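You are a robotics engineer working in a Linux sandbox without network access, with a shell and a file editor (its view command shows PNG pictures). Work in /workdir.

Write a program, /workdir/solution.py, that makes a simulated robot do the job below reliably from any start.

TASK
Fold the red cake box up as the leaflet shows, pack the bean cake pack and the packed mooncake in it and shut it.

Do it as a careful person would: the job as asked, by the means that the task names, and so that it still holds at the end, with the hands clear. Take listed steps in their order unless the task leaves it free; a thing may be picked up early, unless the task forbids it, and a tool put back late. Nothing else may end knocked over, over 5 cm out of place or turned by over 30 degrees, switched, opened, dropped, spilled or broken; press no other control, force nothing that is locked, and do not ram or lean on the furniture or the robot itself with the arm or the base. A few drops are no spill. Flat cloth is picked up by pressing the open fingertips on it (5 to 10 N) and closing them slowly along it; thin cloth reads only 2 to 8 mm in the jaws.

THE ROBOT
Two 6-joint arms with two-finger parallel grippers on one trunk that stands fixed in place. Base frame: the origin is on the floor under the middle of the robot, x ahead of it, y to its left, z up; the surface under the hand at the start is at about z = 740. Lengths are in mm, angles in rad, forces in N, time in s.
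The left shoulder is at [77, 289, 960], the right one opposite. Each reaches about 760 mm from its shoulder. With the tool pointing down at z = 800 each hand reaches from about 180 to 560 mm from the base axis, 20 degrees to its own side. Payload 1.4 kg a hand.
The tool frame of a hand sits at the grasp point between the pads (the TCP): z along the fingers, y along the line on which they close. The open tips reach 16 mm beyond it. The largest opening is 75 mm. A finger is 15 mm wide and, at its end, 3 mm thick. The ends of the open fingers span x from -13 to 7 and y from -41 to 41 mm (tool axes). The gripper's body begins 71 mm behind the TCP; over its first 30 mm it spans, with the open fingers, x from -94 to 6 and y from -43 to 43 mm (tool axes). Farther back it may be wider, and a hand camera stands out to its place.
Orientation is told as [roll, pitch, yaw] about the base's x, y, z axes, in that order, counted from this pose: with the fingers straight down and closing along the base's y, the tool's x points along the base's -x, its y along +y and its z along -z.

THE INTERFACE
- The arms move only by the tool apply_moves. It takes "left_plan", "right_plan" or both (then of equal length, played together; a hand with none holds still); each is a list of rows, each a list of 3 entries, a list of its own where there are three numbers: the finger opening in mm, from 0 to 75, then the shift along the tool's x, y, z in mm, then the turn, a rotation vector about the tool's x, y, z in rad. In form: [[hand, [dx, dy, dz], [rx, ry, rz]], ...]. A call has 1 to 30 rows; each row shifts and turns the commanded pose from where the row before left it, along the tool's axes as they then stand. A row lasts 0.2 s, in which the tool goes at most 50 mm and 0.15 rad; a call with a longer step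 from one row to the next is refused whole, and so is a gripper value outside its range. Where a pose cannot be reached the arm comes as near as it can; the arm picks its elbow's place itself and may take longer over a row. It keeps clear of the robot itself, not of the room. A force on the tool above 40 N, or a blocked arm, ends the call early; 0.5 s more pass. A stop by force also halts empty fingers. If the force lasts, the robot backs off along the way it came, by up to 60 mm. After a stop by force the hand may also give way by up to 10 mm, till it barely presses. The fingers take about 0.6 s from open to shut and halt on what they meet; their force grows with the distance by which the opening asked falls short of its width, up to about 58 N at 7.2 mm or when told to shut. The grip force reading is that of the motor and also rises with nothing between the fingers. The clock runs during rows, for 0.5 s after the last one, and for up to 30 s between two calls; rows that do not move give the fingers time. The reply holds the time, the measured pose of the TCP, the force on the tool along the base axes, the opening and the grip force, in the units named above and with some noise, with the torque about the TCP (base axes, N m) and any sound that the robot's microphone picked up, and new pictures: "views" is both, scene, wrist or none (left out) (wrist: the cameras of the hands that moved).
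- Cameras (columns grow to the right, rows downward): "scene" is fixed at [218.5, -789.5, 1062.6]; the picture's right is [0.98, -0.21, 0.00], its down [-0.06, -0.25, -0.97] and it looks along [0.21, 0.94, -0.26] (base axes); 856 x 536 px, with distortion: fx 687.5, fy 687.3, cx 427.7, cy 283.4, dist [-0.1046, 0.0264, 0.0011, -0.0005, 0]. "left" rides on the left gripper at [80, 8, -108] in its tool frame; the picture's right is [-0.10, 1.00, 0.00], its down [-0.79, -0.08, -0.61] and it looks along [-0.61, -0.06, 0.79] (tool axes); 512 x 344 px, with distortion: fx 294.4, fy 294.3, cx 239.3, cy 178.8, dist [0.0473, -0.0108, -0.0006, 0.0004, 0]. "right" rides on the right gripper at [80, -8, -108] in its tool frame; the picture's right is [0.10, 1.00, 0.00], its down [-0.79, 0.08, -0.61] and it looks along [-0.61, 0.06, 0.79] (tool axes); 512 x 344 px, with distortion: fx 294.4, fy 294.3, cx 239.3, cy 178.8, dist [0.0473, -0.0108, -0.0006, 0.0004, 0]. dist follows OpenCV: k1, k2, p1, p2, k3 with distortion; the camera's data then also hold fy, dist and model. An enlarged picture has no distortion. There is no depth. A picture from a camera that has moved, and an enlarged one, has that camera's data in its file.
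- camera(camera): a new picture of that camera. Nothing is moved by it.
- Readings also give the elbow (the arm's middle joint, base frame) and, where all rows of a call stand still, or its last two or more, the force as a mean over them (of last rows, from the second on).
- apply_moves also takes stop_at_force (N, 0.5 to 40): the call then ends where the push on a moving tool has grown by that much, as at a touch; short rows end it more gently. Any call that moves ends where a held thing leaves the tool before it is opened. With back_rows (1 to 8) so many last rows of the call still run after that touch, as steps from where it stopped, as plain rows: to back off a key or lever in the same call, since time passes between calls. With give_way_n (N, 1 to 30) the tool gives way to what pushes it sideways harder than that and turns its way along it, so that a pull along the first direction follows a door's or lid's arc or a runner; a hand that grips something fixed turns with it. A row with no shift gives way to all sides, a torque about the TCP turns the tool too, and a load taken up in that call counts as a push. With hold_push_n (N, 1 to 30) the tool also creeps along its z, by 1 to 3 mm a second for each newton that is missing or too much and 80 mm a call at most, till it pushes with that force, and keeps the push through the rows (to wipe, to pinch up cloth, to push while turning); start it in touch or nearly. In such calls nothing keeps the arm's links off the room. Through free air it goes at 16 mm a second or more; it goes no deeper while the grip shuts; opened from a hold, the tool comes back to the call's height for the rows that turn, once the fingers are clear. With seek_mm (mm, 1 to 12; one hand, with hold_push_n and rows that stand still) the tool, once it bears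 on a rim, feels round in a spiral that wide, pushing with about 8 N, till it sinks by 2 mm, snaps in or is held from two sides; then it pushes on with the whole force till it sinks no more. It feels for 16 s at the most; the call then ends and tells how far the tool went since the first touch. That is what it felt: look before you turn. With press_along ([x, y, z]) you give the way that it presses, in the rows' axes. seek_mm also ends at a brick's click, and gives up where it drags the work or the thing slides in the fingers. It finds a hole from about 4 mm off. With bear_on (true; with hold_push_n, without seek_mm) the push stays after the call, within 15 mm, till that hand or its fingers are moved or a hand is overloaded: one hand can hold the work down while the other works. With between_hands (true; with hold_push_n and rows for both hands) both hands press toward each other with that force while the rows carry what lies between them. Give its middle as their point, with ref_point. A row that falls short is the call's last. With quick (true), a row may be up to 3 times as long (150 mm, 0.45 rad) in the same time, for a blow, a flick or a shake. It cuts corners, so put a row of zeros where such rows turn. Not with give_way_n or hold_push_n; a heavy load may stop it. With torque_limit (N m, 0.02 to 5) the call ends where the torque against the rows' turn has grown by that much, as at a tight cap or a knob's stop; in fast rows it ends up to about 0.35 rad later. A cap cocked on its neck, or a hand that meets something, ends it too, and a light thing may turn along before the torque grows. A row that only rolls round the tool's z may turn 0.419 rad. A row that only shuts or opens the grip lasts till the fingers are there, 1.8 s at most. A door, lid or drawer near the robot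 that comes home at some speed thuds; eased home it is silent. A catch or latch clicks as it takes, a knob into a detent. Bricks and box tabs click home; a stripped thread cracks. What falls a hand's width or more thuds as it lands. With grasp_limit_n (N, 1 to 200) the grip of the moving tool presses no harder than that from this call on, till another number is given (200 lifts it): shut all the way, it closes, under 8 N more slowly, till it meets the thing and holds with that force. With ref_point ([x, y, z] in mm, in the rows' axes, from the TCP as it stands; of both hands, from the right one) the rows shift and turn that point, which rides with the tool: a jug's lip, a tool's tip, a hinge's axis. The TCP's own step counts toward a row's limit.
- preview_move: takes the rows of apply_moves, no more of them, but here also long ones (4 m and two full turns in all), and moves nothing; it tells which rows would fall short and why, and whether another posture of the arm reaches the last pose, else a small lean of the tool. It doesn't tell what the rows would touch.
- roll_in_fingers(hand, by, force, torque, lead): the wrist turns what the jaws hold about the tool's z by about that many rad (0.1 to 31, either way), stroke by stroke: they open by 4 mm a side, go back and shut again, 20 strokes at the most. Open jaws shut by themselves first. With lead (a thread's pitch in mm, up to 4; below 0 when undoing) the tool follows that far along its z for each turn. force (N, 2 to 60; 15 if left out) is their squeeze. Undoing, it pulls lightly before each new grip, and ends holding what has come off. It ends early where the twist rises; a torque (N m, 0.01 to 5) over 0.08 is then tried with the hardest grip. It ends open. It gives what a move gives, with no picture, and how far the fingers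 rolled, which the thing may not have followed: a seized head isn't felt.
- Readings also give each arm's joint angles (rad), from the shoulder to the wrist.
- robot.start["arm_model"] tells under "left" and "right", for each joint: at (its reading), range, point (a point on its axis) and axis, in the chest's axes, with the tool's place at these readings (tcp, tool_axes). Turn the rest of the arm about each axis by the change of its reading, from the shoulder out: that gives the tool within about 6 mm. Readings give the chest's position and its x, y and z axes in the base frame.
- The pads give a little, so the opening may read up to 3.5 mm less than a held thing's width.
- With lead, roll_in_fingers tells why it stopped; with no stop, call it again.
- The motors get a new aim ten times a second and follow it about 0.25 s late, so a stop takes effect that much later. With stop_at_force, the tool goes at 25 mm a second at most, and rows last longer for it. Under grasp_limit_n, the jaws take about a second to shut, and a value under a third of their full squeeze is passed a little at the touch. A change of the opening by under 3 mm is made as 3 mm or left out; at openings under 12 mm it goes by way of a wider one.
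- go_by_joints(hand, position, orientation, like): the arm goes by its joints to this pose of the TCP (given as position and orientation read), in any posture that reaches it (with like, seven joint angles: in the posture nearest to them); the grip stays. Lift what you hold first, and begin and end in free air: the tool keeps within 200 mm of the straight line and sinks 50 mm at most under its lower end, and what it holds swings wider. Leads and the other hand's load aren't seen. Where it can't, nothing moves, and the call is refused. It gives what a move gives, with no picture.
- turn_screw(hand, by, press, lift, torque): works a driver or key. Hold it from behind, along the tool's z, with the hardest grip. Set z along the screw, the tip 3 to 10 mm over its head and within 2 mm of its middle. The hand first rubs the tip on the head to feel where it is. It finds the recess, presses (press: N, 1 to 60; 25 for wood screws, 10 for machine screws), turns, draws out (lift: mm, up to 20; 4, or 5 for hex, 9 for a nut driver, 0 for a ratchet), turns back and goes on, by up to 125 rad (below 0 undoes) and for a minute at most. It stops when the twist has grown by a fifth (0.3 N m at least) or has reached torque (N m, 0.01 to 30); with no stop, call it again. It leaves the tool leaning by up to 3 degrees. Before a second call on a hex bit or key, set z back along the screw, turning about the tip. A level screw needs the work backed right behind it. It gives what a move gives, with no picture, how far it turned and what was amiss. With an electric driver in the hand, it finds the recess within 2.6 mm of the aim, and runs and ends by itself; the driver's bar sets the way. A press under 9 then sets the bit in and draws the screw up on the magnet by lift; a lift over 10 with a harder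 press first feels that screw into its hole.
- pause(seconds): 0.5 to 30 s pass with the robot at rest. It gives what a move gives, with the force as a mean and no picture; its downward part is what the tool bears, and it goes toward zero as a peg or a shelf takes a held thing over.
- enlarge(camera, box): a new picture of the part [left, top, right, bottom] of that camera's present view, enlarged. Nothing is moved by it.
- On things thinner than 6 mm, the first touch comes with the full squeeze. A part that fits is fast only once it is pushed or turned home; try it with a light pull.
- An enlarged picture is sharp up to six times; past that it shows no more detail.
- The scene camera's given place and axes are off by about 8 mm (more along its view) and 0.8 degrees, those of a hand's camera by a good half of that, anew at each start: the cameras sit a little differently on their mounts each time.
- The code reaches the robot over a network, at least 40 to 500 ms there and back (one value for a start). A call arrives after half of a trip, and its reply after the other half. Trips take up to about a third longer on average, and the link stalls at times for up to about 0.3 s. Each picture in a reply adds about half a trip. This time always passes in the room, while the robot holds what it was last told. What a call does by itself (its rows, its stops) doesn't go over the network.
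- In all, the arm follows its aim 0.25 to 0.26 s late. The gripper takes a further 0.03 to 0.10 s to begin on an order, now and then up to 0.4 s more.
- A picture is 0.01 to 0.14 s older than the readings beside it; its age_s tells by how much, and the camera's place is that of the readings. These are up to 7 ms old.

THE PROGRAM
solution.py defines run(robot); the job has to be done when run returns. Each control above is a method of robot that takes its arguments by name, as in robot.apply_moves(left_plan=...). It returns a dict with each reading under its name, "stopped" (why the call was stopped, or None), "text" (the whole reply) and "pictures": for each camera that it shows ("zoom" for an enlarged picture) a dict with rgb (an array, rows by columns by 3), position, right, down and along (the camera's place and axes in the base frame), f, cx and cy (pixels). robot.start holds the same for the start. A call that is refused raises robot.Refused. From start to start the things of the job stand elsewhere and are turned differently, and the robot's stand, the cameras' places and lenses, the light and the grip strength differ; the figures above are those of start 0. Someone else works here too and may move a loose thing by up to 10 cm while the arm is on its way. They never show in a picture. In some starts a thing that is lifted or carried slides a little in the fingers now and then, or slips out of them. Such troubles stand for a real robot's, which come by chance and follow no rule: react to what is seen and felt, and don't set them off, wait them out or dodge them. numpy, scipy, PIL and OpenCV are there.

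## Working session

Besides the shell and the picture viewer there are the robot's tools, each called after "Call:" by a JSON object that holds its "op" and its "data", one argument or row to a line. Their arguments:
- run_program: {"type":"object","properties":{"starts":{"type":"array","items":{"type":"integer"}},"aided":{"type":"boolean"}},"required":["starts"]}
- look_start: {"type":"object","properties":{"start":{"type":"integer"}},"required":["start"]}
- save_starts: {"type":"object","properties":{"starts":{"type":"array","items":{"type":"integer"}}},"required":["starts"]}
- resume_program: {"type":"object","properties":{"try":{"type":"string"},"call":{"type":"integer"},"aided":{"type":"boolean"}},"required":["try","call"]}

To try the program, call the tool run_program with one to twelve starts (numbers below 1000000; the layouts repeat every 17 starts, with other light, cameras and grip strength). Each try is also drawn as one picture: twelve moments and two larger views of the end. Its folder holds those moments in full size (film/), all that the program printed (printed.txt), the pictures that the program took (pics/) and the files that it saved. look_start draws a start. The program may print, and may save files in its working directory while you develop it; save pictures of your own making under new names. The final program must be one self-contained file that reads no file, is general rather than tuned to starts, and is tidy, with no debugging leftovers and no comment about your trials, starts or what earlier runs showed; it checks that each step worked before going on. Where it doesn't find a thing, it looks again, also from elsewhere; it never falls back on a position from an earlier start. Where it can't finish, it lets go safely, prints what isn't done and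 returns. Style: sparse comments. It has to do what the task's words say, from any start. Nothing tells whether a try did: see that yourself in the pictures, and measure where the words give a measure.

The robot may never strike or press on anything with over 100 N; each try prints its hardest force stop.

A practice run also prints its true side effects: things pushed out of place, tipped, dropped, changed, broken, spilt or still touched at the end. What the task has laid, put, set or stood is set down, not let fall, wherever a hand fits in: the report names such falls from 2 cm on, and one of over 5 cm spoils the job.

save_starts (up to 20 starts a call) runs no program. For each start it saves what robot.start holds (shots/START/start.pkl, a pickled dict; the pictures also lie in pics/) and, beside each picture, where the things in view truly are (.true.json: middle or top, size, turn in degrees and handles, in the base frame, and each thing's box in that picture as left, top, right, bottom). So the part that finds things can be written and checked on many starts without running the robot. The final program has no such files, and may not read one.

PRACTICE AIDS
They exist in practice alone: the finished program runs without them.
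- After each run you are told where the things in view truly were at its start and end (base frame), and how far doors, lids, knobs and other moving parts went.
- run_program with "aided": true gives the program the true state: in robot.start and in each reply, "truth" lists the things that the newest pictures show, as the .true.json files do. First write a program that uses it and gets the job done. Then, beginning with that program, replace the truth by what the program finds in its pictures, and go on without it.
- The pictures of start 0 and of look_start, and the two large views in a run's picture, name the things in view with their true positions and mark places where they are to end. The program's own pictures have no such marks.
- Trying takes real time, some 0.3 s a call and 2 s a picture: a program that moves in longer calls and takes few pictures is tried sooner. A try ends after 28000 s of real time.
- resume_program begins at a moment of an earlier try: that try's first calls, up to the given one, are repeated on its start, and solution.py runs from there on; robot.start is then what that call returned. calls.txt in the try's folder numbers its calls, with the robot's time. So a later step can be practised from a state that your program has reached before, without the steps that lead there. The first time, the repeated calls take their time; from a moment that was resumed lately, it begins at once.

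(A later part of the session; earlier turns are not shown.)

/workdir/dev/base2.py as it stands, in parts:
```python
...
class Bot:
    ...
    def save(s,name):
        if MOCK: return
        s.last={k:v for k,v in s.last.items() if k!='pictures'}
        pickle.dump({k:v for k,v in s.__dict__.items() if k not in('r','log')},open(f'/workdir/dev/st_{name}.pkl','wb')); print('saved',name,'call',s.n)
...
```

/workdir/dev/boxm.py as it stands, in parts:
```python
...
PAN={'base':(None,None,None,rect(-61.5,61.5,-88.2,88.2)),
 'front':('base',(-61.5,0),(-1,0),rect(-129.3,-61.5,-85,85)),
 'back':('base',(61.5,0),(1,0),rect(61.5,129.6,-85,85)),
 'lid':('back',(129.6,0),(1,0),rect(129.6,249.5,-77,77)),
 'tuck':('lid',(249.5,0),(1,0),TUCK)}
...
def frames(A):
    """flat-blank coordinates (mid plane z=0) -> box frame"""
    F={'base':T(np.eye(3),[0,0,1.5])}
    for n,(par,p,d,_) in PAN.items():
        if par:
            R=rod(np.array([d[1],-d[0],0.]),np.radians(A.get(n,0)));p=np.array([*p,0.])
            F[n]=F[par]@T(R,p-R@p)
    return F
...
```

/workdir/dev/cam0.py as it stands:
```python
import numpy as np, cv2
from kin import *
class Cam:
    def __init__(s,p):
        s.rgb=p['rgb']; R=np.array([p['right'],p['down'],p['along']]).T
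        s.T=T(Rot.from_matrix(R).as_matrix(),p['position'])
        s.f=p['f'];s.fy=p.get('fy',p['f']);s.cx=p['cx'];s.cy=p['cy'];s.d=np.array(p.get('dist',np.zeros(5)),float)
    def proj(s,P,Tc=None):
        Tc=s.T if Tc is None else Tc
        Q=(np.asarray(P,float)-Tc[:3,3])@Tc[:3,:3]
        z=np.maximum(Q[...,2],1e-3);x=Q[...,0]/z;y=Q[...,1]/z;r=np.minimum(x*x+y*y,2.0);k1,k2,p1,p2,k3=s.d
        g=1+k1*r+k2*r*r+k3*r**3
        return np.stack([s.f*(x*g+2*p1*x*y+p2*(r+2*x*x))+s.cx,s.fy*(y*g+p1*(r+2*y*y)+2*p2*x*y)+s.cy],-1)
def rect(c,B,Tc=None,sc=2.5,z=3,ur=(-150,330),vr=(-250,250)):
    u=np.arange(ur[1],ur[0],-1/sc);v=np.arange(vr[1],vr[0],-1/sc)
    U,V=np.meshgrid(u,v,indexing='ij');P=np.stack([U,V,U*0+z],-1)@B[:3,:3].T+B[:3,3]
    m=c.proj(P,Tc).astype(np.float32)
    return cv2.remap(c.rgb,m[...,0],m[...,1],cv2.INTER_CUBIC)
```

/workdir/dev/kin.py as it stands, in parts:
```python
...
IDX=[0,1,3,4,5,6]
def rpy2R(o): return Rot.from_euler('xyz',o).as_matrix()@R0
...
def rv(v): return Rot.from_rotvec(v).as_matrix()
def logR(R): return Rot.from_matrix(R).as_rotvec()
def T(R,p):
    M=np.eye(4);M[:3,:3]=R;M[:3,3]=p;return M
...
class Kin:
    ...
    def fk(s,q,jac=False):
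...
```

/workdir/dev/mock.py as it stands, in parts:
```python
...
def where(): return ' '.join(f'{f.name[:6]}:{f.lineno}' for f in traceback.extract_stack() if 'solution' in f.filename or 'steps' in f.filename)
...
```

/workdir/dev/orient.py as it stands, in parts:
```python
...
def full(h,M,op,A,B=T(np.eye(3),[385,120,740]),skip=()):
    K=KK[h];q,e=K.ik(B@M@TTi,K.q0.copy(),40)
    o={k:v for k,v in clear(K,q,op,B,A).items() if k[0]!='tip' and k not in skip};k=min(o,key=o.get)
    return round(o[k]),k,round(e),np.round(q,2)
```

```bash
cd /workdir; cat > dev/vis0.py <<'E'
import numpy as np, cv2
from kin import *
from boxm import PAN, frames
from cam0 import Cam
NAMES=list(PAN)
POLY={}
for n in NAMES:
    p=np.array(PAN[n][3],float);e=np.roll(p,-1,0)-p
    if np.sum(p[:,0]*e[:,1]-p[:,1]*e[:,0])<0: p=p[::-1];e=np.roll(p,-1,0)-p
    nr=np.c_[e[:,1],-e[:,0]]/np.linalg.norm(e,axis=1)[:,None];POLY[n]=(p,e,nr,(nr*p).sum(1))
S=[]
for k,n in enumerate(NAMES):
    for j,(p,e,nr) in enumerate(zip(*POLY[n][:3])):
        L=np.linalg.norm(e);m=int(L/4)
        for t in (np.arange(m)+.5)/max(m,1):
            q=p+t*e
            if min(t,1-t)*L<1.9 or n=='front' and abs(q[1])<15 or n[1:]=='in' and abs(q[1])>225 and 19<abs(q[0])<46: continue
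            S.append([k,*q,*nr,j])
S=np.array(S);SK=S[:,0].astype(int)
def cast(F,c,D):
    """depth along rays D of the nearest panel"""
    best=np.full(len(D),np.inf)
    for n in NAMES:
        M=F[n];o=(c-M[:3,3])@M[:3,:3];d=D@M[:3,:3];t=-o[2]/(d[:,2]+1e-12);q=o[:2]+t[:,None]*d[:,:2]
        ok=(t>0)&((q@POLY[n][2].T-POLY[n][3]).max(1)<.8);best=np.where(ok,np.minimum(best,t),best)
    return best
def outline(cam,Tc,F):
    c=Tc[:3,3];M=np.array([F[n] for n in NAMES])[SK];side=np.sign(((c-M[:,:3,3])*M[:,:3,2]).sum(1))
    P=np.einsum('nij,nj->ni',M[:,:3,:3],np.c_[S[:,1:3],1.5*side])+M[:,:3,3];N=np.einsum('nij,nj->ni',M[:,:3,:2],S[:,3:5])
    E=np.cross(M[:,:3,2],N);D=P-c;r=np.linalg.norm(D,axis=1);D/=r[:,None]
    O=np.cross(D,E);O*=(np.sign((O*N).sum(1))/np.linalg.norm(O,axis=1))[:,None]
    uv=cam.proj(P,Tc);h,w=cam.rgb.shape[:2]
    ok=(D@Tc[:3,2]>.55)&(uv[:,0]>3)&(uv[:,0]<w-4)&(uv[:,1]>3)&(uv[:,1]<h-4)
    i=np.flatnonzero(ok);g=np.maximum(4/cam.f,3.5/r[i])[:,None]
    i=i[np.isinf(cast(F,c,D[i]+g*O[i]))&np.isfinite(cast(F,c,D[i]-g*O[i]))]
    t=cam.proj(P[i]+E[i],Tc)-uv[i];n=np.c_[t[:,1],-t[:,0]]/np.linalg.norm(t,axis=1)[:,None]
    n*=np.sign(((cam.proj(P[i]+O[i],Tc)-uv[i])*n).sum(1))[:,None]
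    return i,P[i],uv[i],n
def search(img,uv,n,R):
    s=np.arange(-R-3,R+3.1,.5);m=(uv[:,None]+s[None,:,None]*n[:,None]).astype(np.float32)
    c=cv2.remap(img,m[...,0],m[...,1],cv2.INTER_LINEAR,borderMode=cv2.BORDER_REPLICATE)
    x=c[...,0]-c[...,1];red=x/(c[...,0]+c[...,1]+12);g=np.zeros_like(x);g[:,1:-1]=x[:,:-2]-x[:,2:]
    o=c[:,12:];dark=(o.max(2)<95)&(o[...,2]-o[...,0]<.12*o[...,2]+3)
    gm=g[:,6:-6];ok=(red[:,:-12]>.25)&(red[:,12:]<.15)&~dark&(gm>=g[:,5:-7])&(gm>g[:,7:-5])&(gm>.17*(x[:,:-12]-x[:,12:]))
    k=np.where(ok,np.abs(s[6:-6]),1e9).argmin(1);j=np.arange(len(k));a,b,d=g[j,k+5],g[j,k+6],g[j,k+7]
    return s[k+6]+.25*(a-d)/(a-2*b+d-1e-9),ok.any(1)
def prep(rgb): return cv2.GaussianBlur(rgb.astype(np.float32),(0,0),.7)
def grad(cam,Tc,P,n):
    u=cam.proj(P,Tc);return np.stack([((cam.proj(P+e*.1,Tc)-u)*n).sum(1)*10 for e in np.eye(3)],1)
def fitcam(cam,F,Tc=None):
    Tc=cam.T.copy() if Tc is None else Tc.copy();img=prep(cam.rgb)
    for R in (26,26,18,12,8,5,3,3,3):
        i,P,uv,n=outline(cam,Tc,F);d,ok=search(img,uv,n,R);i,P,n,d,uv=i[ok],P[ok],n[ok],d[ok],uv[ok]
        G=grad(cam,Tc,P,n);J=-np.c_[G,np.cross(P-Tc[:3,3],G)];x=np.zeros(6)
        for _ in range(8):
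            w=1/(1+((d-J@x)/(R/5))**2)**2;H=J.T@(J*w[:,None]);x=np.linalg.solve(H+np.diag([.01]*3+[900]*3)*R/8,J.T@(w*d))
        Tc=T(rv(x[3:])@Tc[:3,:3],Tc[:3,3]+x[:3])
    return Tc,H,(i,d-J@x,np.linalg.norm(G,axis=1),uv+d[:,None]*n)
E
cat > /tmp/t1.py <<'E'
import sys;sys.path.insert(0,'/workdir/dev')
from vis0 import *
import pickle,time
from PIL import Image
np.set_printoptions(precision=1,suppress=True,linewidth=200)
st,D=pickle.load(open('runs/080_start1/cal.pkl','rb'))
B=T(rv([0,0,np.radians(10)]),[379.3,122,740]);F={n:B@f for n,f in frames({}).items()}
ims=[];res=[];t0=time.time()
for d in D:
    c=Cam(d['pic']);Tc,H,(i,r,g,uv)=fitcam(c,F);d['Tc']=Tc;d['H']=H;res.append(np.c_[i,r/g,g])
    M=T(rpy2R(d['r'][d['h']+'_orientation']),d['r'][d['h']+'_position']);tip=lambda X:(X@np.linalg.inv(c.T)@M@[-1,0,16,1])[:3]
    print(d['h'][0],d['tag'],len(i),round(np.median(np.abs(r)),2),'tip',tip(Tc)-tip(c.T),'rot',np.degrees(logR(Tc[:3,:3]@c.T[:3,:3].T)))
    im=c.rgb.copy()
    for p in outline(c,Tc,F)[2]: cv2.circle(im,tuple(int(round(x)) for x in p),1,(255,255,0),-1)
    for p in uv: cv2.circle(im,tuple(int(round(x)) for x in p),1,(0,255,0),-1)
    ims.append(im)
print(time.time()-t0)
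pickle.dump((st,D,res),open('/tmp/cal1.pkl','wb'))
ims=ims[0:40:5]+ims[43::10];Image.fromarray(np.vstack([np.hstack(ims[k:k+4]) for k in(0,4,8)])).save('/tmp/a.png')
E
python3 /tmp/t1.py
```

```text
l 0 189 0.23 tip [ 1.1 -2.7 -2.2] rot [-2.1 -1.8 -0.4]
l 1 136 0.22 tip [ 0.4 -2.8 -3.7] rot [-1.9 -2.6 -0.1]
l 2 172 0.23 tip [ 1.8 -4.4 -0.8] rot [-1.3 -1.5 -0. ]
l 3 155 0.24 tip [ 1.  -3.4  0.5] rot [-0.8 -2.6 -0.2]
l 4 196 0.21 tip [ 2.  -2.  -0.9] rot [-0.2 -3.4 -0.1]
l 5 227 0.23 tip [-1.9 -3.1  5.2] rot [-0.6 -2.4 -0.2]
l 6 134 0.17 tip [-0.1  0.6  6.2] rot [-0.7 -2.1 -0.9]
l 7 156 0.25 tip [ 1.1 -3.7  0.8] rot [-0.8 -2.6 -0.2]
l 8 190 0.27 tip [ 1.2 -3.1 -2. ] rot [-2.1 -1.9 -0.3]
l 9 231 0.33 tip [ 0.  -9.1  0.1] rot [-0.7 -1.6 -0.1]
l 10 219 0.25 tip [ 1.5 -5.8 -2.9] rot [-1.6 -1.8  0.4]
l 11 165 0.18 tip [ 1.7 -7.6  0.5] rot [-1.3 -1.6 -0.3]
l 12 185 0.29 tip [ 1.8 -5.4  3.6] rot [-0.6 -2.2 -0.3]
l 13 132 0.21 tip [ 2.7 -6.6 -3. ] rot [-2.3 -1.1  0.3]
l 14 219 0.27 tip [-1.4 -8.6  2.7] rot [-1.  -1.4 -0. ]
l 15 178 0.17 tip [-2.3 -9.3  4.8] rot [-1.  -1.4 -0.2]
l 16 176 0.29 tip [ 2.5 -7.9  0.4] rot [-1.2 -1.4 -0.3]
l 17 139 0.23 tip [ 3.3 -7.  -3.8] rot [-1.2 -2.2 -0.1]
l 18 226 0.36 tip [ 0.6 -6.4  0.6] rot [-1.2 -1.6  0.1]
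l 19 159 0.19 tip [-0.1 -3.7 -4.2] rot [-2.4 -1.3  0.2]
l 20 214 0.28 tip [ 0.8 -6.  -1.3] rot [-1.2 -1.5 -0. ]
l 21 149 0.23 tip [ 0.8 -4.4 -2. ] rot [-1.6 -1.8  0.1]
l 22 230 0.26 tip [-0.5 -3.7 -2.9] rot [-1.6 -2.4 -0.3]
l 23 41 0.13 tip [ 4.5 -5.5 -1.4] rot [-0.9 -0.3  0.9]
l above 111 0.19 tip [ 2.7 -4.7 -0.1] rot [-1.3 -1.7  0.4]
l [0, 0, -3] 78 0.11 tip [ 3.3 -2.9 -0.3] rot [-1.8 -1.9 -0.2]
l [0, 0, -14] 78 0.12 tip [ 3.  -3.8  0.2] rot [-1.8 -1.9 -0.1]
l [4, 0, -14] 79 0.1 tip [ 1.2 -4.8  0.3] rot [-1.8 -1.7 -0.3]
l [-4, 0, -14] 78 0.12 tip [ 5.5 -3.1 -0.2] rot [-1.8 -2.4  0.1]
l [0, 4, -14] 78 0.12 tip [ 2.9 -5.8 -0.2] rot [-2.1 -2.  -0.2]
l [0, -4, -14] 78 0.11 tip [ 3.4 -1.4 -0.2] rot [-1.4 -2.  -0. ]
l above 108 0.16 tip [ 2.7 -4.9 -1.1] rot [-1.3 -1.8  0.4]
l above 181 0.19 tip [ 1.  -4.4  5.1] rot [-0.6 -2.4 -0.4]
l [0, 0, -3] 165 0.15 tip [ 1.8 -3.8  5.3] rot [-0.7 -2.4 -0.5]
l [0, 0, -14] 167 0.16 tip [ 2.7 -4.9  5.6] rot [-1.  -2.6 -0.5]
l [4, 0, -14] 166 0.2 tip [ 1.2 -5.2  5.6] rot [-1.1 -2.3 -0.6]
l [-4, 0, -14] 149 0.3 tip [ 1.8 -4.3  2.5] rot [-2.  -4.2  1.2]
l [0, 4, -14] 168 0.23 tip [ 3. -6.  6.] rot [-1.3 -2.7 -0.7]
l [0, -4, -14] 169 0.25 tip [ 3.1 -1.8  5.5] rot [-0.7 -2.6 -0.2]
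l above 183 0.18 tip [ 1.4 -3.2  4.5] rot [-0.7 -2.3 -0.2]
r 0 202 0.23 tip [-0.5 -5.9 -8.4] rot [-2.7  0.2  3.6]
r 1 161 0.14 tip [-3.6 -3.1 -5.6] rot [-2.4 -0.7  3.5]
r 2 160 0.21 tip [-0.8 -2.8 -7.4] rot [-3.4 -0.1  3.1]
r 3 152 0.16 tip [-3.2 -0.1 -3.7] rot [-2.5 -1.   2.9]
r 4 189 0.22 tip [-2.3  1.1 -1.8] rot [-2.1 -1.2  2.1]
r 5 194 0.27 tip [ 1.5 -0.6 -7.4] rot [-3.5 -1.7  1.8]
r 6 144 0.17 tip [  3.9  -1.8 -10.2] rot [-4.1 -1.7  1.6]
r 7 150 0.16 tip [-2.5  0.3 -3. ] rot [-2.5 -1.1  2.8]
r 8 201 0.22 tip [-0.3 -6.1 -8.2] rot [-2.8  0.2  3.6]
r 9 196 0.3 tip [-5.7 -2.6 -0.9] rot [-3.1 -0.   3.3]
r 10 231 0.27 tip [-7.1 -5.7 -4. ] rot [-3.6 -0.   2.8]
r 11 147 0.21 tip [-1.  -7.6 -0.6] rot [-3.   1.2  3.6]
r 12 177 0.22 tip [-1.5 -9.5 -3.5] rot [-2.8  0.   3.3]
r 13 178 0.32 tip [ -0.2 -10.3  -2.1] rot [-3.6  0.7  3.1]
r 14 220 0.32 tip [ 4.6 -4.6  2.7] rot [-3.1 -0.4  2.8]
r 15 234 0.26 tip [-1.9 -8.7 -5. ] rot [-4.8 -0.   2.5]
r 16 181 0.22 tip [ 0.7 -6.6  0.7] rot [-2.8  0.7  3.5]
r 17 170 0.17 tip [-0.8 -8.5 -2.2] rot [-2.5  0.6  3.5]
r 18 234 0.26 tip [-3.6 -5.2 -0.8] rot [-2.7 -0.   3. ]
r 19 178 0.2 tip [ 0.  -5.9 -8.3] rot [-3.5 -0.4  3.4]
r 20 162 0.18 tip [-0.5 -2.8 -8.4] rot [-2.4 -1.1  3.5]
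r 21 162 0.19 tip [-0.7 -4.8 -4.7] rot [-2.4 -0.2  3.3]
r 22 201 0.24 tip [-3.3 -2.9 -9.3] rot [-2.2 -0.9  3.4]
r 23 81 0.13 tip [-0.7 -4.8 -5.9] rot [-2.5 -0.7  3.2]
r above 89 0.21 tip [-0.5 -0.5 -2.9] rot [-3.  -0.2  2.7]
r [0, 0, -3] 68 0.11 tip [ 1.2 -3.1 -2.1] rot [-2.4  0.   3.3]
r [0, 0, -14] 69 0.13 tip [ 2.3 -2.7  0.7] rot [-2.2 -0.1  3.4]
r [4, 0, -14] 68 0.17 tip [-1.6 -1.2  0.5] rot [-2.4  0.2  3.6]
r [-4, 0, -14] 69 0.16 tip [ 4.2 -4.1  0.4] rot [-2.3 -0.4  3.1]
r [0, 4, -14] 68 0.15 tip [ 2.7 -4.4  0.3] rot [-2.8 -0.2  3.1]
r [0, -4, -14] 71 0.13 tip [-0.  -0.5  0.7] rot [-2.  -0.1  3.5]
r above 118 0.21 tip [ 1.6 -2.  -3.6] rot [-2.5  0.3  3.5]
r above 197 0.23 tip [-3.3 -9.4 -4.3] rot [-3.  -0.5  3.1]
r [0, 0, -3] 188 0.27 tip [-2.7 -9.6 -2.5] rot [-2.8 -0.5  3.1]
r [0, 0, -14] 187 0.23 tip [-1.5 -8.7 -0.1] rot [-2.4 -0.7  3.1]
r [4, 0, -14] 185 0.26 tip [-3.3 -8.  -0.4] rot [-2.4 -0.4  3.2]
r [-4, 0, -14] 193 0.23 tip [ 5.1 -8.6  2. ] rot [-2.1 -1.6  2.6]
r [0, 4, -14] 181 0.26 tip [  0.7 -11.5  -0.5] rot [-2.7 -0.8  2.6]
r [0, -4, -14] 191 0.23 tip [-0.  -5.6  1.7] rot [-1.9 -0.9  3.1]
r above 191 0.26 tip [ -4.1 -10.5  -5.7] rot [-2.9 -0.3  3. ]
3.808987617492676
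```

View /tmp/a.png

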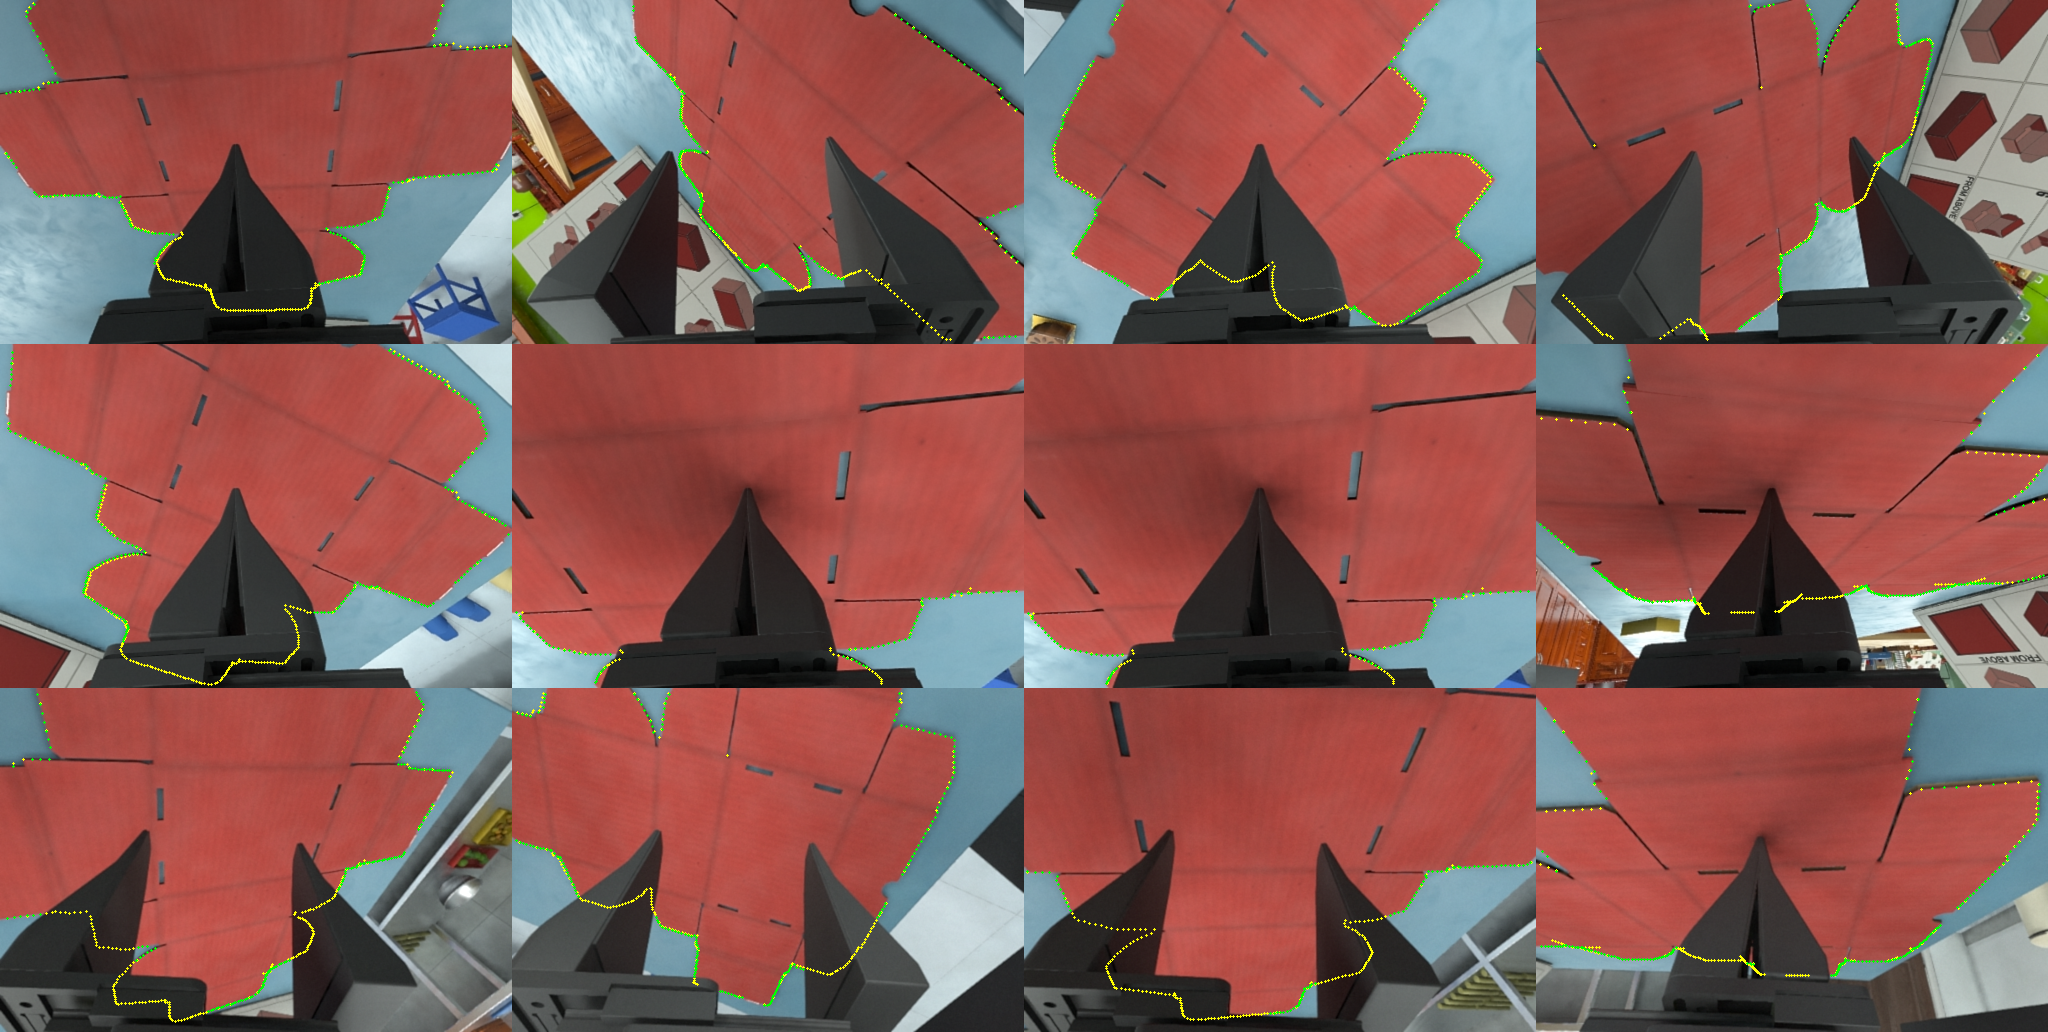

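```bash
cd /workdir; cat > /tmp/t2.py <<'E'
import sys;sys.path.insert(0,'/workdir/dev')
from vis0 import *
import pickle
np.set_printoptions(precision=2,suppress=True,linewidth=200)
st,D,res=pickle.load(open('/tmp/cal1.pkl','rb'))
R=np.vstack(res);R=R[R[:,2]>.7]
out={}
for i,r,g in R:
    k,u,v,nu,nv,j=S[int(i)];n=NAMES[int(k)];n=n[1:] if n[0] in 'lr' and n!='lid' else n
    p,e=POLY[NAMES[int(k)]][:2];a,b=p[int(j)],p[int(j)]+e[int(j)]
    a,b=sorted([(float(abs(a[0]) if n in('fe','be','out','in','top') else a[0]),float(abs(a[1]))),(float(abs(b[0]) if n in('fe','be','out','in','top') else b[0]),float(abs(b[1])))])
    n='ear' if n in('fe','be') else n;uu=abs(u) if n in('ear','out','in','top') else u
    t=np.hypot(uu-a[0],abs(v)-a[1])/max(np.hypot(b[0]-a[0],b[1]-a[1]),1e-9)
    out.setdefault((n,a,b),[]).append((t,r))
for k,v in sorted(out.items()):
    v=np.array(v)
    if len(v)>15: print(k,len(v),[round(float(np.median(v[m,1])),2) for m in (v[:,0]<.34,(v[:,0]>=.34)&(v[:,0]<.67),v[:,0]>=.67) if m.sum()>3])
KP=np.array([80,80,80,10,10,10.])
for h,s in(('left',1),('right',-1)):
    K=Kin(st,h);L=[d for d in D if d['h']==h]
    def feats(d,mode):
        M,J,P=K.fk(d['q'],True);A=J[3:].T;c=Cam(d['pic']).T;p=c[:3,3]
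        Jc=np.vstack([np.cross(A,p-P).T,A.T]);cols=[Jc]
        Rm=M[:3,:3];cols.append(np.block([[Rm,np.zeros((3,3))],[np.zeros((3,3)),Rm]]))
        g=lambda X:np.cross(X-P,[0,0,-1.])[...,None].squeeze(-1).__mul__(A).sum(1)/1000
        tau=KP*(d['qc']-d['q']);fe=-(J.T@np.r_[np.array(d['r'][h+'_force'])/1000,d['r'][h+'_wrist_torque']])
        hand=g((M@[-44,0,-100,1])[:3])
        if 'g' in mode: cols.append((Jc*hand)[:,1:5])
        if 't' in mode: cols.append(Jc*tau)
        if 'b' in mode: cols.append(Jc*np.tanh(tau/KP/.005))
        if 'f' in mode: cols.append(Jc*(J.T@np.r_[B[:3,:3]@d['F']/1000,0,0,0]))
        if 's' in mode: cols.append(Jc*(d['q']-K.q0))
        if 'w' in mode: cols.append(np.block([[np.eye(3),-np.cross(np.eye(3),p-[60,300*s,900])],[np.zeros((3,3)),np.eye(3)]]))
        return np.hstack(cols),np.r_[d['Tc'][:3,3]-p,logR(d['Tc'][:3,:3]@c[:3,:3].T)],(M@[-1,0,16,1])[:3]-p
    B=T(rv([0,0,np.radians(10)]),[379.3,122,740])
    for mode in('w','gw','tw','gtw','gtbw','gfw','gfbw','gtbsw','gtb'):
        X=[feats(d,mode) for d in L];n=X[0][0].shape[1];A=np.eye(n)*1e-3;b=np.zeros(n);w=np.ones(len(L))
        for it in range(4):
            A=np.eye(n)*1e-2;b=np.zeros(n);Ws=[]
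            for (J,y,r),d,ww in zip(X,L,w):
                Jc=J[:,:6];W=np.linalg.inv(np.linalg.inv(d['H'])*2+Jc@Jc.T*.002**2)*ww;A+=J.T@W@J;b+=J.T@W@y;Ws.append(W/ww)
            x=np.linalg.solve(A,b);chi=np.array([(y-J@x)@W@(y-J@x) for (J,y,r),W in zip(X,Ws)]);w=1/(1+chi/(3*np.median(chi)))
        E=np.array([np.r_[(y-J@x)[:3]+np.cross((y-J@x)[3:],r),np.degrees((y-J@x)[3:])] for J,y,r in X])
        print(h,mode,'chi',round(np.median(chi),1),'rms',np.sqrt((E**2).mean(0)),'med',np.median(np.abs(E),0))
        if mode in('gtbw','gfw'): print('  off',np.degrees(x[:6]),'mount',x[6:9],np.degrees(x[9:12]),'\n  ',x[12:-6]*1000,x[-6:-3],np.degrees(x[-3:]))
E
python3 /tmp/t2.py
```

```text
('back', (61.5, 85.0), (129.6, 85.0)) 101 [-0.24]
('ear', (64.5, 137.0), (67.5, 140.0)) 102 [-0.52]
('ear', (67.5, 140.0), (111.0, 140.0)) 1670 [0.1, 0.1, 0.09]
('ear', (111.0, 140.0), (124.5, 115.0)) 1090 [0.07, 0.12, 0.15]
('ear', (124.5, 115.0), (127.0, 85.0)) 918 [0.03, -0.06, -0.06]
('front', (-129.3, 85.0), (-129.3, 85.0)) 1027 [-0.13]
('front', (-129.3, 85.0), (-61.5, 85.0)) 33 [0.01]
('in', (55.5, 227.5), (55.5, 227.5)) 357 [-0.11]
('in', (55.5, 227.5), (58.5, 163.1)) 1670 [-0.03, -0.0, -0.07]
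('lid', (129.6, 77.0), (249.5, 77.0)) 183 [0.3]
('lid', (249.5, 77.0), (249.5, 77.0)) 123 [-0.11]
('out', (62.7, 88.2), (62.7, 156.3)) 835 [-0.3, -0.03]
('out', (62.7, 156.3), (62.7, 156.3)) 164 [-0.45]
('top', (60.0, 156.3), (60.0, 163.1)) 151 [-1.31]
('top', (60.0, 163.1), (60.0, 163.1)) 89 [-0.15]
('tuck', (249.5, 72.0), (290.0, 72.0)) 417 [-0.14, -0.08, -0.22]
('tuck', (290.0, 72.0), (299.5, 69.0)) 45 [-0.26, -0.41]
('tuck', (299.5, 69.0), (307.0, 62.0)) 44 [-0.48, -0.29]
('tuck', (307.0, 62.0), (309.5, 52.0)) 42 [-0.07, -0.08]
('tuck', (309.5, 52.0), (309.5, 52.0)) 265 [0.02]
('wing', (132.0, 86.0), (138.0, 98.0)) 282 [-0.14, 0.02, 0.02]
('wing', (138.0, 98.0), (150.0, 112.0)) 368 [0.04, 0.24, 0.05]
('wing', (150.0, 112.0), (165.0, 124.0)) 363 [0.09, 0.15, 0.04]
('wing', (165.0, 124.0), (180.0, 133.0)) 291 [0.08, 0.21, 0.36]
('wing', (180.0, 133.0), (218.0, 133.0)) 492 [0.46, 0.44, 0.42]
('wing', (218.0, 133.0), (243.0, 77.0)) 820 [0.36, -0.05, -0.62]
left w chi 9.0 rms [1.44 1.48 1.12 0.37 0.49 0.35] med [0.99 1.15 0.85 0.23 0.19 0.2 ]
left gw chi 8.0 rms [1.23 1.5  1.06 0.37 0.44 0.35] med [0.58 1.   0.77 0.19 0.15 0.19]
left tw chi 4.7 rms [1.46 1.19 1.1  0.33 0.4  0.33] med [0.73 0.76 0.76 0.16 0.14 0.14]
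left gtw chi 4.3 rms [1.29 1.25 1.12 0.31 0.36 0.32] med [0.57 0.89 0.69 0.16 0.09 0.15]
left gtbw chi 4.0 rms [1.29 1.26 1.13 0.3  0.36 0.31] med [0.55 0.98 0.62 0.14 0.09 0.13]
  off [-18.46  -1.66   0.16  -2.03  -0.79  -0.37] mount [-2.31  1.48  0.72] [0.34 0.02 0.34] 
   [ 75.28  -0.09 116.46   6.53   1.2   -0.53  -0.87  -3.34  -9.6  -34.71  -4.93  -0.16   0.83  -0.99  -0.34   2.98] [-9.01 -3.47 -0.55] [  0.42  -0.37 -17.77]
left gfw chi 5.6 rms [1.34 1.39 1.13 0.32 0.37 0.33] med [0.62 1.01 0.74 0.16 0.09 0.16]
  off [-17.24  -1.81   0.37  -2.16  -0.83  -0.49] mount [-2.66  1.26  1.27] [0.35 0.06 0.15] 
   [ 72.53   7.7  131.5   54.36  -3.48  -0.42  -0.83  -5.01 -10.68  -5.43] [-8.35 -3.26  0.06] [  0.41  -0.38 -16.66]
left gfbw chi 4.4 rms [1.31 1.26 1.12 0.3  0.36 0.32] med [0.56 0.92 0.64 0.15 0.08 0.14]
left gtbsw chi 3.7 rms [1.26 1.23 1.12 0.3  0.36 0.32] med [0.56 0.98 0.59 0.14 0.1  0.13]
left gtb chi 5.7 rms [1.33 1.48 1.57 0.43 0.37 0.32] med [0.68 1.09 0.89 0.2  0.15 0.12]
right w chi 12.0 rms [2.27 2.24 2.79 0.34 0.34 0.26] med [1.37 1.41 1.87 0.22 0.21 0.17]
right gw chi 9.9 rms [2.11 2.08 2.53 0.33 0.34 0.26] med [1.28 1.36 1.31 0.17 0.18 0.17]
right tw chi 6.0 rms [1.69 2.13 1.78 0.29 0.25 0.24] med [0.97 1.05 0.75 0.14 0.17 0.14]
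right gtw chi 5.4 rms [1.57 1.92 1.58 0.26 0.24 0.23] med [0.97 1.14 0.66 0.13 0.14 0.12]
right gtbw chi 5.1 rms [1.53 1.92 1.57 0.28 0.24 0.22] med [0.98 1.22 0.69 0.13 0.17 0.14]
  off [ 1.88 -2.03  1.24  2.39  0.88 -0.2 ] mount [ 3.44  0.57 -2.  ] [-0.53 -0.27 -2.65] 
   [ 84.38 -96.93 145.81  18.87  -0.06  -1.24  -0.52  -5.23  -4.72  -9.68  -3.67   0.    -0.23  -0.2   -1.89   0.07] [ 9.27  2.33 -5.98] [-0.74 -1.14 -1.4 ]
right gfw chi 6.7 rms [1.63 1.84 1.58 0.26 0.26 0.25] med [0.95 1.   0.93 0.16 0.16 0.12]
  off [-2.15 -3.13  1.31  2.35  0.9  -0.14] mount [ 2.82  0.38 -0.52] [-0.56 -0.28 -2.64] 
   [ 91.43 -89.36 158.33  -5.26  -2.9   -1.75   0.14  -5.43  -8.41  -8.71] [ 9.11  1.12 -4.88] [-1.31 -0.6   2.67]
right gfbw chi 5.3 rms [1.57 1.87 1.57 0.29 0.26 0.22] med [0.98 1.03 0.71 0.16 0.17 0.14]
right gtbsw chi 5.1 rms [1.49 1.89 1.51 0.28 0.24 0.23] med [1.05 1.11 0.69 0.14 0.16 0.14]
right gtb chi 12.0 rms [2.21 1.84 1.76 0.32 0.28 0.31] med [1.61 1.57 1.13 0.22 0.2  0.17]
```

```bash
cd /workdir
python3 - <<'E'
import sys;sys.path.insert(0,'/workdir/dev')
import pickle,numpy as np,cv2
from kin import *
from cam0 import Cam
from PIL import Image
np.set_printoptions(precision=2,suppress=True,linewidth=200)
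T_=[]
for i in (0,1,2,3,5,8):
    s=pickle.load(open(f'shots/{i}/start.pkl','rb'));row=[]
    for h in('left','right'):
        c=Cam(s['pictures'][h]);M=T(rpy2R(s[h+'_orientation']),s[h+'_position']);X=np.linalg.inv(M)@c.T
        print(i,h,X[:3,3],X[:3,2],c.f,c.cx,c.cy,s[h+'_opening'])
        for y in(-39,39):
            u=c.proj(np.array([6,y,16.]),X);a=np.round(u).astype(int)
            im=cv2.resize(c.rgb[a[1]-18:a[1]+32,a[0]-20:a[0]+20],None,fx=4,fy=4,interpolation=cv2.INTER_CUBIC)
            cv2.circle(im,tuple(int(x) for x in (u-a+[20.5,18.5])*4),2,(255,255,0),-1);row.append(im)
    T_.append(np.hstack(row))
Image.fromarray(np.vstack([np.hstack(T_[:3]),np.hstack(T_[3:])])).save('/tmp/a.png')
E
```

```text
0 left [  79.32    8.98 -107.66] [-0.61 -0.06  0.79] 294.4 239.3 178.8 74.9
0 right [  80.54   -7.85 -108.62] [-0.61  0.06  0.79] 294.4 239.3 178.8 74.9
1 left [  80.63    8.96 -107.39] [-0.61 -0.06  0.79] 294.4 239.3 178.8 75.1
1 right [  80.24   -8.19 -108.12] [-0.61  0.06  0.79] 294.4 239.3 178.8 75.1
2 left [  80.84    7.54 -107.25] [-0.61 -0.06  0.79] 294.4 239.3 178.8 75.0
2 right [  79.44   -8.3  -107.97] [-0.61  0.06  0.79] 294.4 239.3 178.8 75.0
3 left [  79.5     6.87 -107.72] [-0.61 -0.06  0.79] 294.4 239.3 178.8 74.9
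3 right [  79.03   -7.54 -108.29] [-0.61  0.06  0.79] 294.4 239.3 178.8 74.9
5 left [  79.87    8.77 -107.68] [-0.61 -0.06  0.79] 294.4 239.3 178.8 75.0
5 right [  80.29   -7.64 -108.34] [-0.61  0.06  0.79] 294.4 239.3 178.8 75.0
8 left [  79.87    7.28 -107.77] [-0.61 -0.06  0.79] 294.4 239.3 178.8 75.1
8 right [  79.55   -7.66 -108.25] [-0.61  0.06  0.79] 294.4 239.3 178.8 75.1
```

View /tmp/a.png

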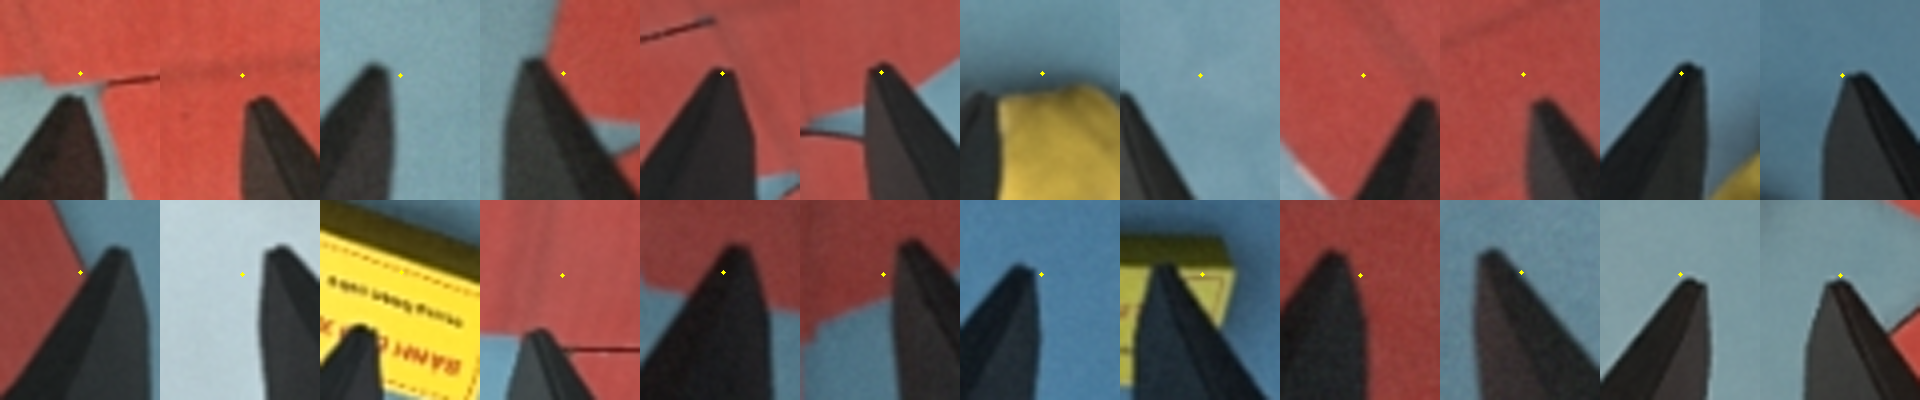

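```bash
cd /workdir; cat > /tmp/t3.py <<'E'
import sys;sys.path.insert(0,'/workdir/dev')
import pickle,numpy as np,cv2
from kin import *
from cam0 import Cam
from scipy.optimize import least_squares
np.set_printoptions(precision=2,suppress=True,linewidth=200)
def apex(V,u):
    a=np.round(u).astype(int)-[36,30];W=cv2.resize(V[a[1]:a[1]+72,a[0]:a[0]+72],None,fx=4,fy=4,interpolation=cv2.INTER_CUBIC)
    lo,hi=np.percentile(W,3),np.percentile(W,60)
    for _ in range(2):
        n,lab=cv2.connectedComponents((W<(lo+hi)/2).astype(np.uint8));k=np.bincount(lab[-1])[1:].argmax()+1
        y,x=np.nonzero(lab==k);top=y.min();m=(y>=top+4)&(y<top+12);c=x[m].mean()
        hi=np.median(W[max(top-20,0):max(top-8,1),int(c)-6:int(c)+6]);lo=np.median(W[top+16:top+28,int(c)-3:int(c)+3])
    return a+(np.array([c,top-.5])+.5)/4-.5
O=[]
for i in range(17):
    s=pickle.load(open(f'shots/{i}/start.pkl','rb'))
    for h in('left','right'):
        c=Cam(s['pictures'][h]);M=T(rpy2R(s[h+'_orientation']),s[h+'_position']);X=np.linalg.inv(M)@c.T
        V=c.rgb.max(2).astype(np.float32);P=np.array([[6,-39,16.],[6,39,16]]);u=c.proj(P,X)
        try: m=np.array([apex(V,x) for x in u])
        except Exception as e: print(i,h,'fail');continue
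        d=(m-u);O.append([d.mean(0)[0],d.mean(0)[1],d[1,0]-d[0,0],d[1,1]-d[0,1],h=='left'])
O=np.array(O);print(O[:,:4].round(1).T);print(np.median(O,0),O.mean(0),O.std(0))
st,D=pickle.load(open('runs/080_start1/cal.pkl','rb'))
for h in('left','right'):
    L=[d for d in D if d['h']==h];X=np.array([(np.linalg.inv(T(rpy2R(d['r'][h+'_orientation']),d['r'][h+'_position']))@Cam(d['pic']).T)[:3,3] for d in L]);print(X.mean(0),X.std(0))
    K=Kin(st,h);A=[];Bq=[]
    for d in L:
        J=K.fk(d['q'],True)[1];A.append(np.array([80,80,80,10,10,10])*(d['qc']-d['q']));Bq.append(-(J.T@np.r_[np.array(d['r'][h+'_force'])/1000,d['r'][h+'_wrist_torque']]))
    A=np.array(A);Bq=np.array(Bq);print((A*Bq).sum(0)/(A*A).sum(0),(A-Bq).std(0),A.std(0))
E
python3 /tmp/t3.py
```

```text
9 right fail
[[  1.4  -6.9   0.  -13.9  10.4   3.    0.3  -8.2  -0.4  -4.4   5.1 -12.4   7.   -7.  -19.7   2.4  -7.1   1.1   4.9   7.1  14.4  16.1   1.6  -9.6 -10.8   7.2  -1.7   0.3   4.8 -13.4  -4.8  -3.2
    6.1]
 [  5.2  -3.6  -1.8   1.6   5.9  -1.8 -18.6  13.2  -2.5  -5.1  -7.9  -7.8   9.6   1.9   1.5  -6.8  -6.1   0.9 -11.5   6.4   7.7  -0.7  -3.5  -3.1  -6.1   4.4  -3.6   0.8  11.6 -17.1  -2.   -0.4
   -7.4]
 [  7.5  -1.    0.8 -11.5  -9.4   2.6  18.6   4.2   1.2   9.    4.2 -14.4   2.6  -3.    9.8   7.9  -0.2  -3.   11.4  -8.6 -15.6   5.8   6.2  10.9  -4.2 -11.4  -1.3   5.6   5.5  14.1   3.2  -5.9
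    4.7]
 [  0.6  -1.5  -1.    5.3   0.6   1.6  23.    0.6  -0.8   0.4  -2.  -10.9   0.4   3.1  -1.4   1.3   0.5  -0.1  -2.5   1.1   3.3  -1.    1.1  -2.   -0.8   2.5  -0.6   0.6  -0.3   0.2   5.9   0.1
    0.2]]
[ 0.31 -1.81  2.62  0.4   1.  ] [-0.92 -1.41  1.41  0.84  0.52] [8.21 7.15 8.14 4.76 0.5 ]
[  80.58    8.3  -107.75] [0.42 0.72 0.39]
[0.62 0.83 0.83 0.97 0.93 0.5 ] [0.33 1.05 0.59 0.43 0.15 0.09] [0.43 2.62 1.42 0.39 0.27 0.09]
[  80.2    -7.9  -108.38] [0.2  0.42 0.21]
[0.71 0.98 0.52 0.81 0.88 0.55] [0.38 1.21 1.51 0.75 0.16 0.11] [0.55 3.69 2.28 0.44 0.27 0.08]
numpy/_core/fromnumeric.py:3860: RuntimeWarning: Mean of empty slice.
  return _methods._mean(a, axis=axis, dtype=dtype,
numpy/_core/_methods.py:144: RuntimeWarning: invalid value encountered in divide
  ret = ret.dtype.type(ret / rcount)
```

```bash
cd /workdir; cat > /tmp/t4.py <<'E'
import sys;sys.path.insert(0,'/workdir/dev')
import pickle,numpy as np,cv2
from kin import *
from cam0 import Cam
np.set_printoptions(precision=3,suppress=True,linewidth=200)
st,D=pickle.load(open('runs/080_start1/cal.pkl','rb'))
v6=lambda X:np.r_[X[:3,3],np.degrees(logR(X[:3,:3]))]
for h in('left','right'):
    L=[d for d in D if d['h']==h];K=Kin(st,h)
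    M=[T(rpy2R(d['r'][h+'_orientation']),d['r'][h+'_position']) for d in L];Q=[K.fk(np.array(d['r'][h+'_joint angles'])[IDX]) for d in L];C=[Cam(d['pic']).T for d in L]
    for nm,A,B in(('tool-cam',M,C),('fk-cam',Q,C),('fk-tool',Q,M)):
        X=np.array([v6(np.linalg.inv(a)@b) for a,b in zip(A,B)]);print(h,nm,X.mean(0),X.std(0))
    print(L[3]['r'])
E
python3 /tmp/t4.py
```

```text
left tool-cam [  80.583    8.301 -107.75   -28.48   -31.313   91.721] [0.421 0.719 0.392 0.051 0.05  0.037]
left fk-cam [  80.709    8.383 -107.657  -28.486  -31.279   91.703] [0.499 0.844 0.38  0.064 0.058 0.048]
left fk-tool [ 0.153  0.153  0.118 -0.017  0.016 -0.027] [0.312 0.267 0.219 0.059 0.055 0.059]
{'left_position': [317.4, 176.0, 852.4], 'left_orientation': [-0.434, -0.007, 0.176], 'left_force': [2.7, -0.9, 0.2], 'left_wrist_torque': [0.07, 0.03, 0.06], 'left_opening': 74.8, 'left_finger_force': 0.2, 'left_joint angles': [0.164, 0.195, 0.0, 2.215, 0.571, 1.166, 0.372], 'left_elbow': [130.0, 287.9, 1219.0], "left joints allow a turn about the tool's z of": [2.618, -1.745]}
right tool-cam [  80.203   -7.9   -108.376  -30.625  -27.69    81.04 ] [0.196 0.423 0.214 0.042 0.042 0.04 ]
right fk-cam [  80.102   -7.851 -108.428  -30.624  -27.693   81.033] [0.243 0.369 0.277 0.06  0.072 0.053]
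right fk-tool [-0.105  0.05  -0.055  0.004 -0.003 -0.006] [0.337 0.27  0.259 0.053 0.064 0.062]
{'right_position': [339.5, 49.3, 851.9], 'right_orientation': [0.435, 0.002, 0.171], 'right_force': [2.5, 1.9, -1.2], 'right_wrist_torque': [-0.05, 0.03, -0.01], 'right_opening': 74.8, 'right_finger_force': 0.1, 'right_joint angles': [0.71, 0.691, 0.0, 1.48, 0.738, 1.201, 0.585], 'right_elbow': [203.1, -177.0, 1163.1], "right joints allow a turn about the tool's z of": [1.396, -2.618]}
```

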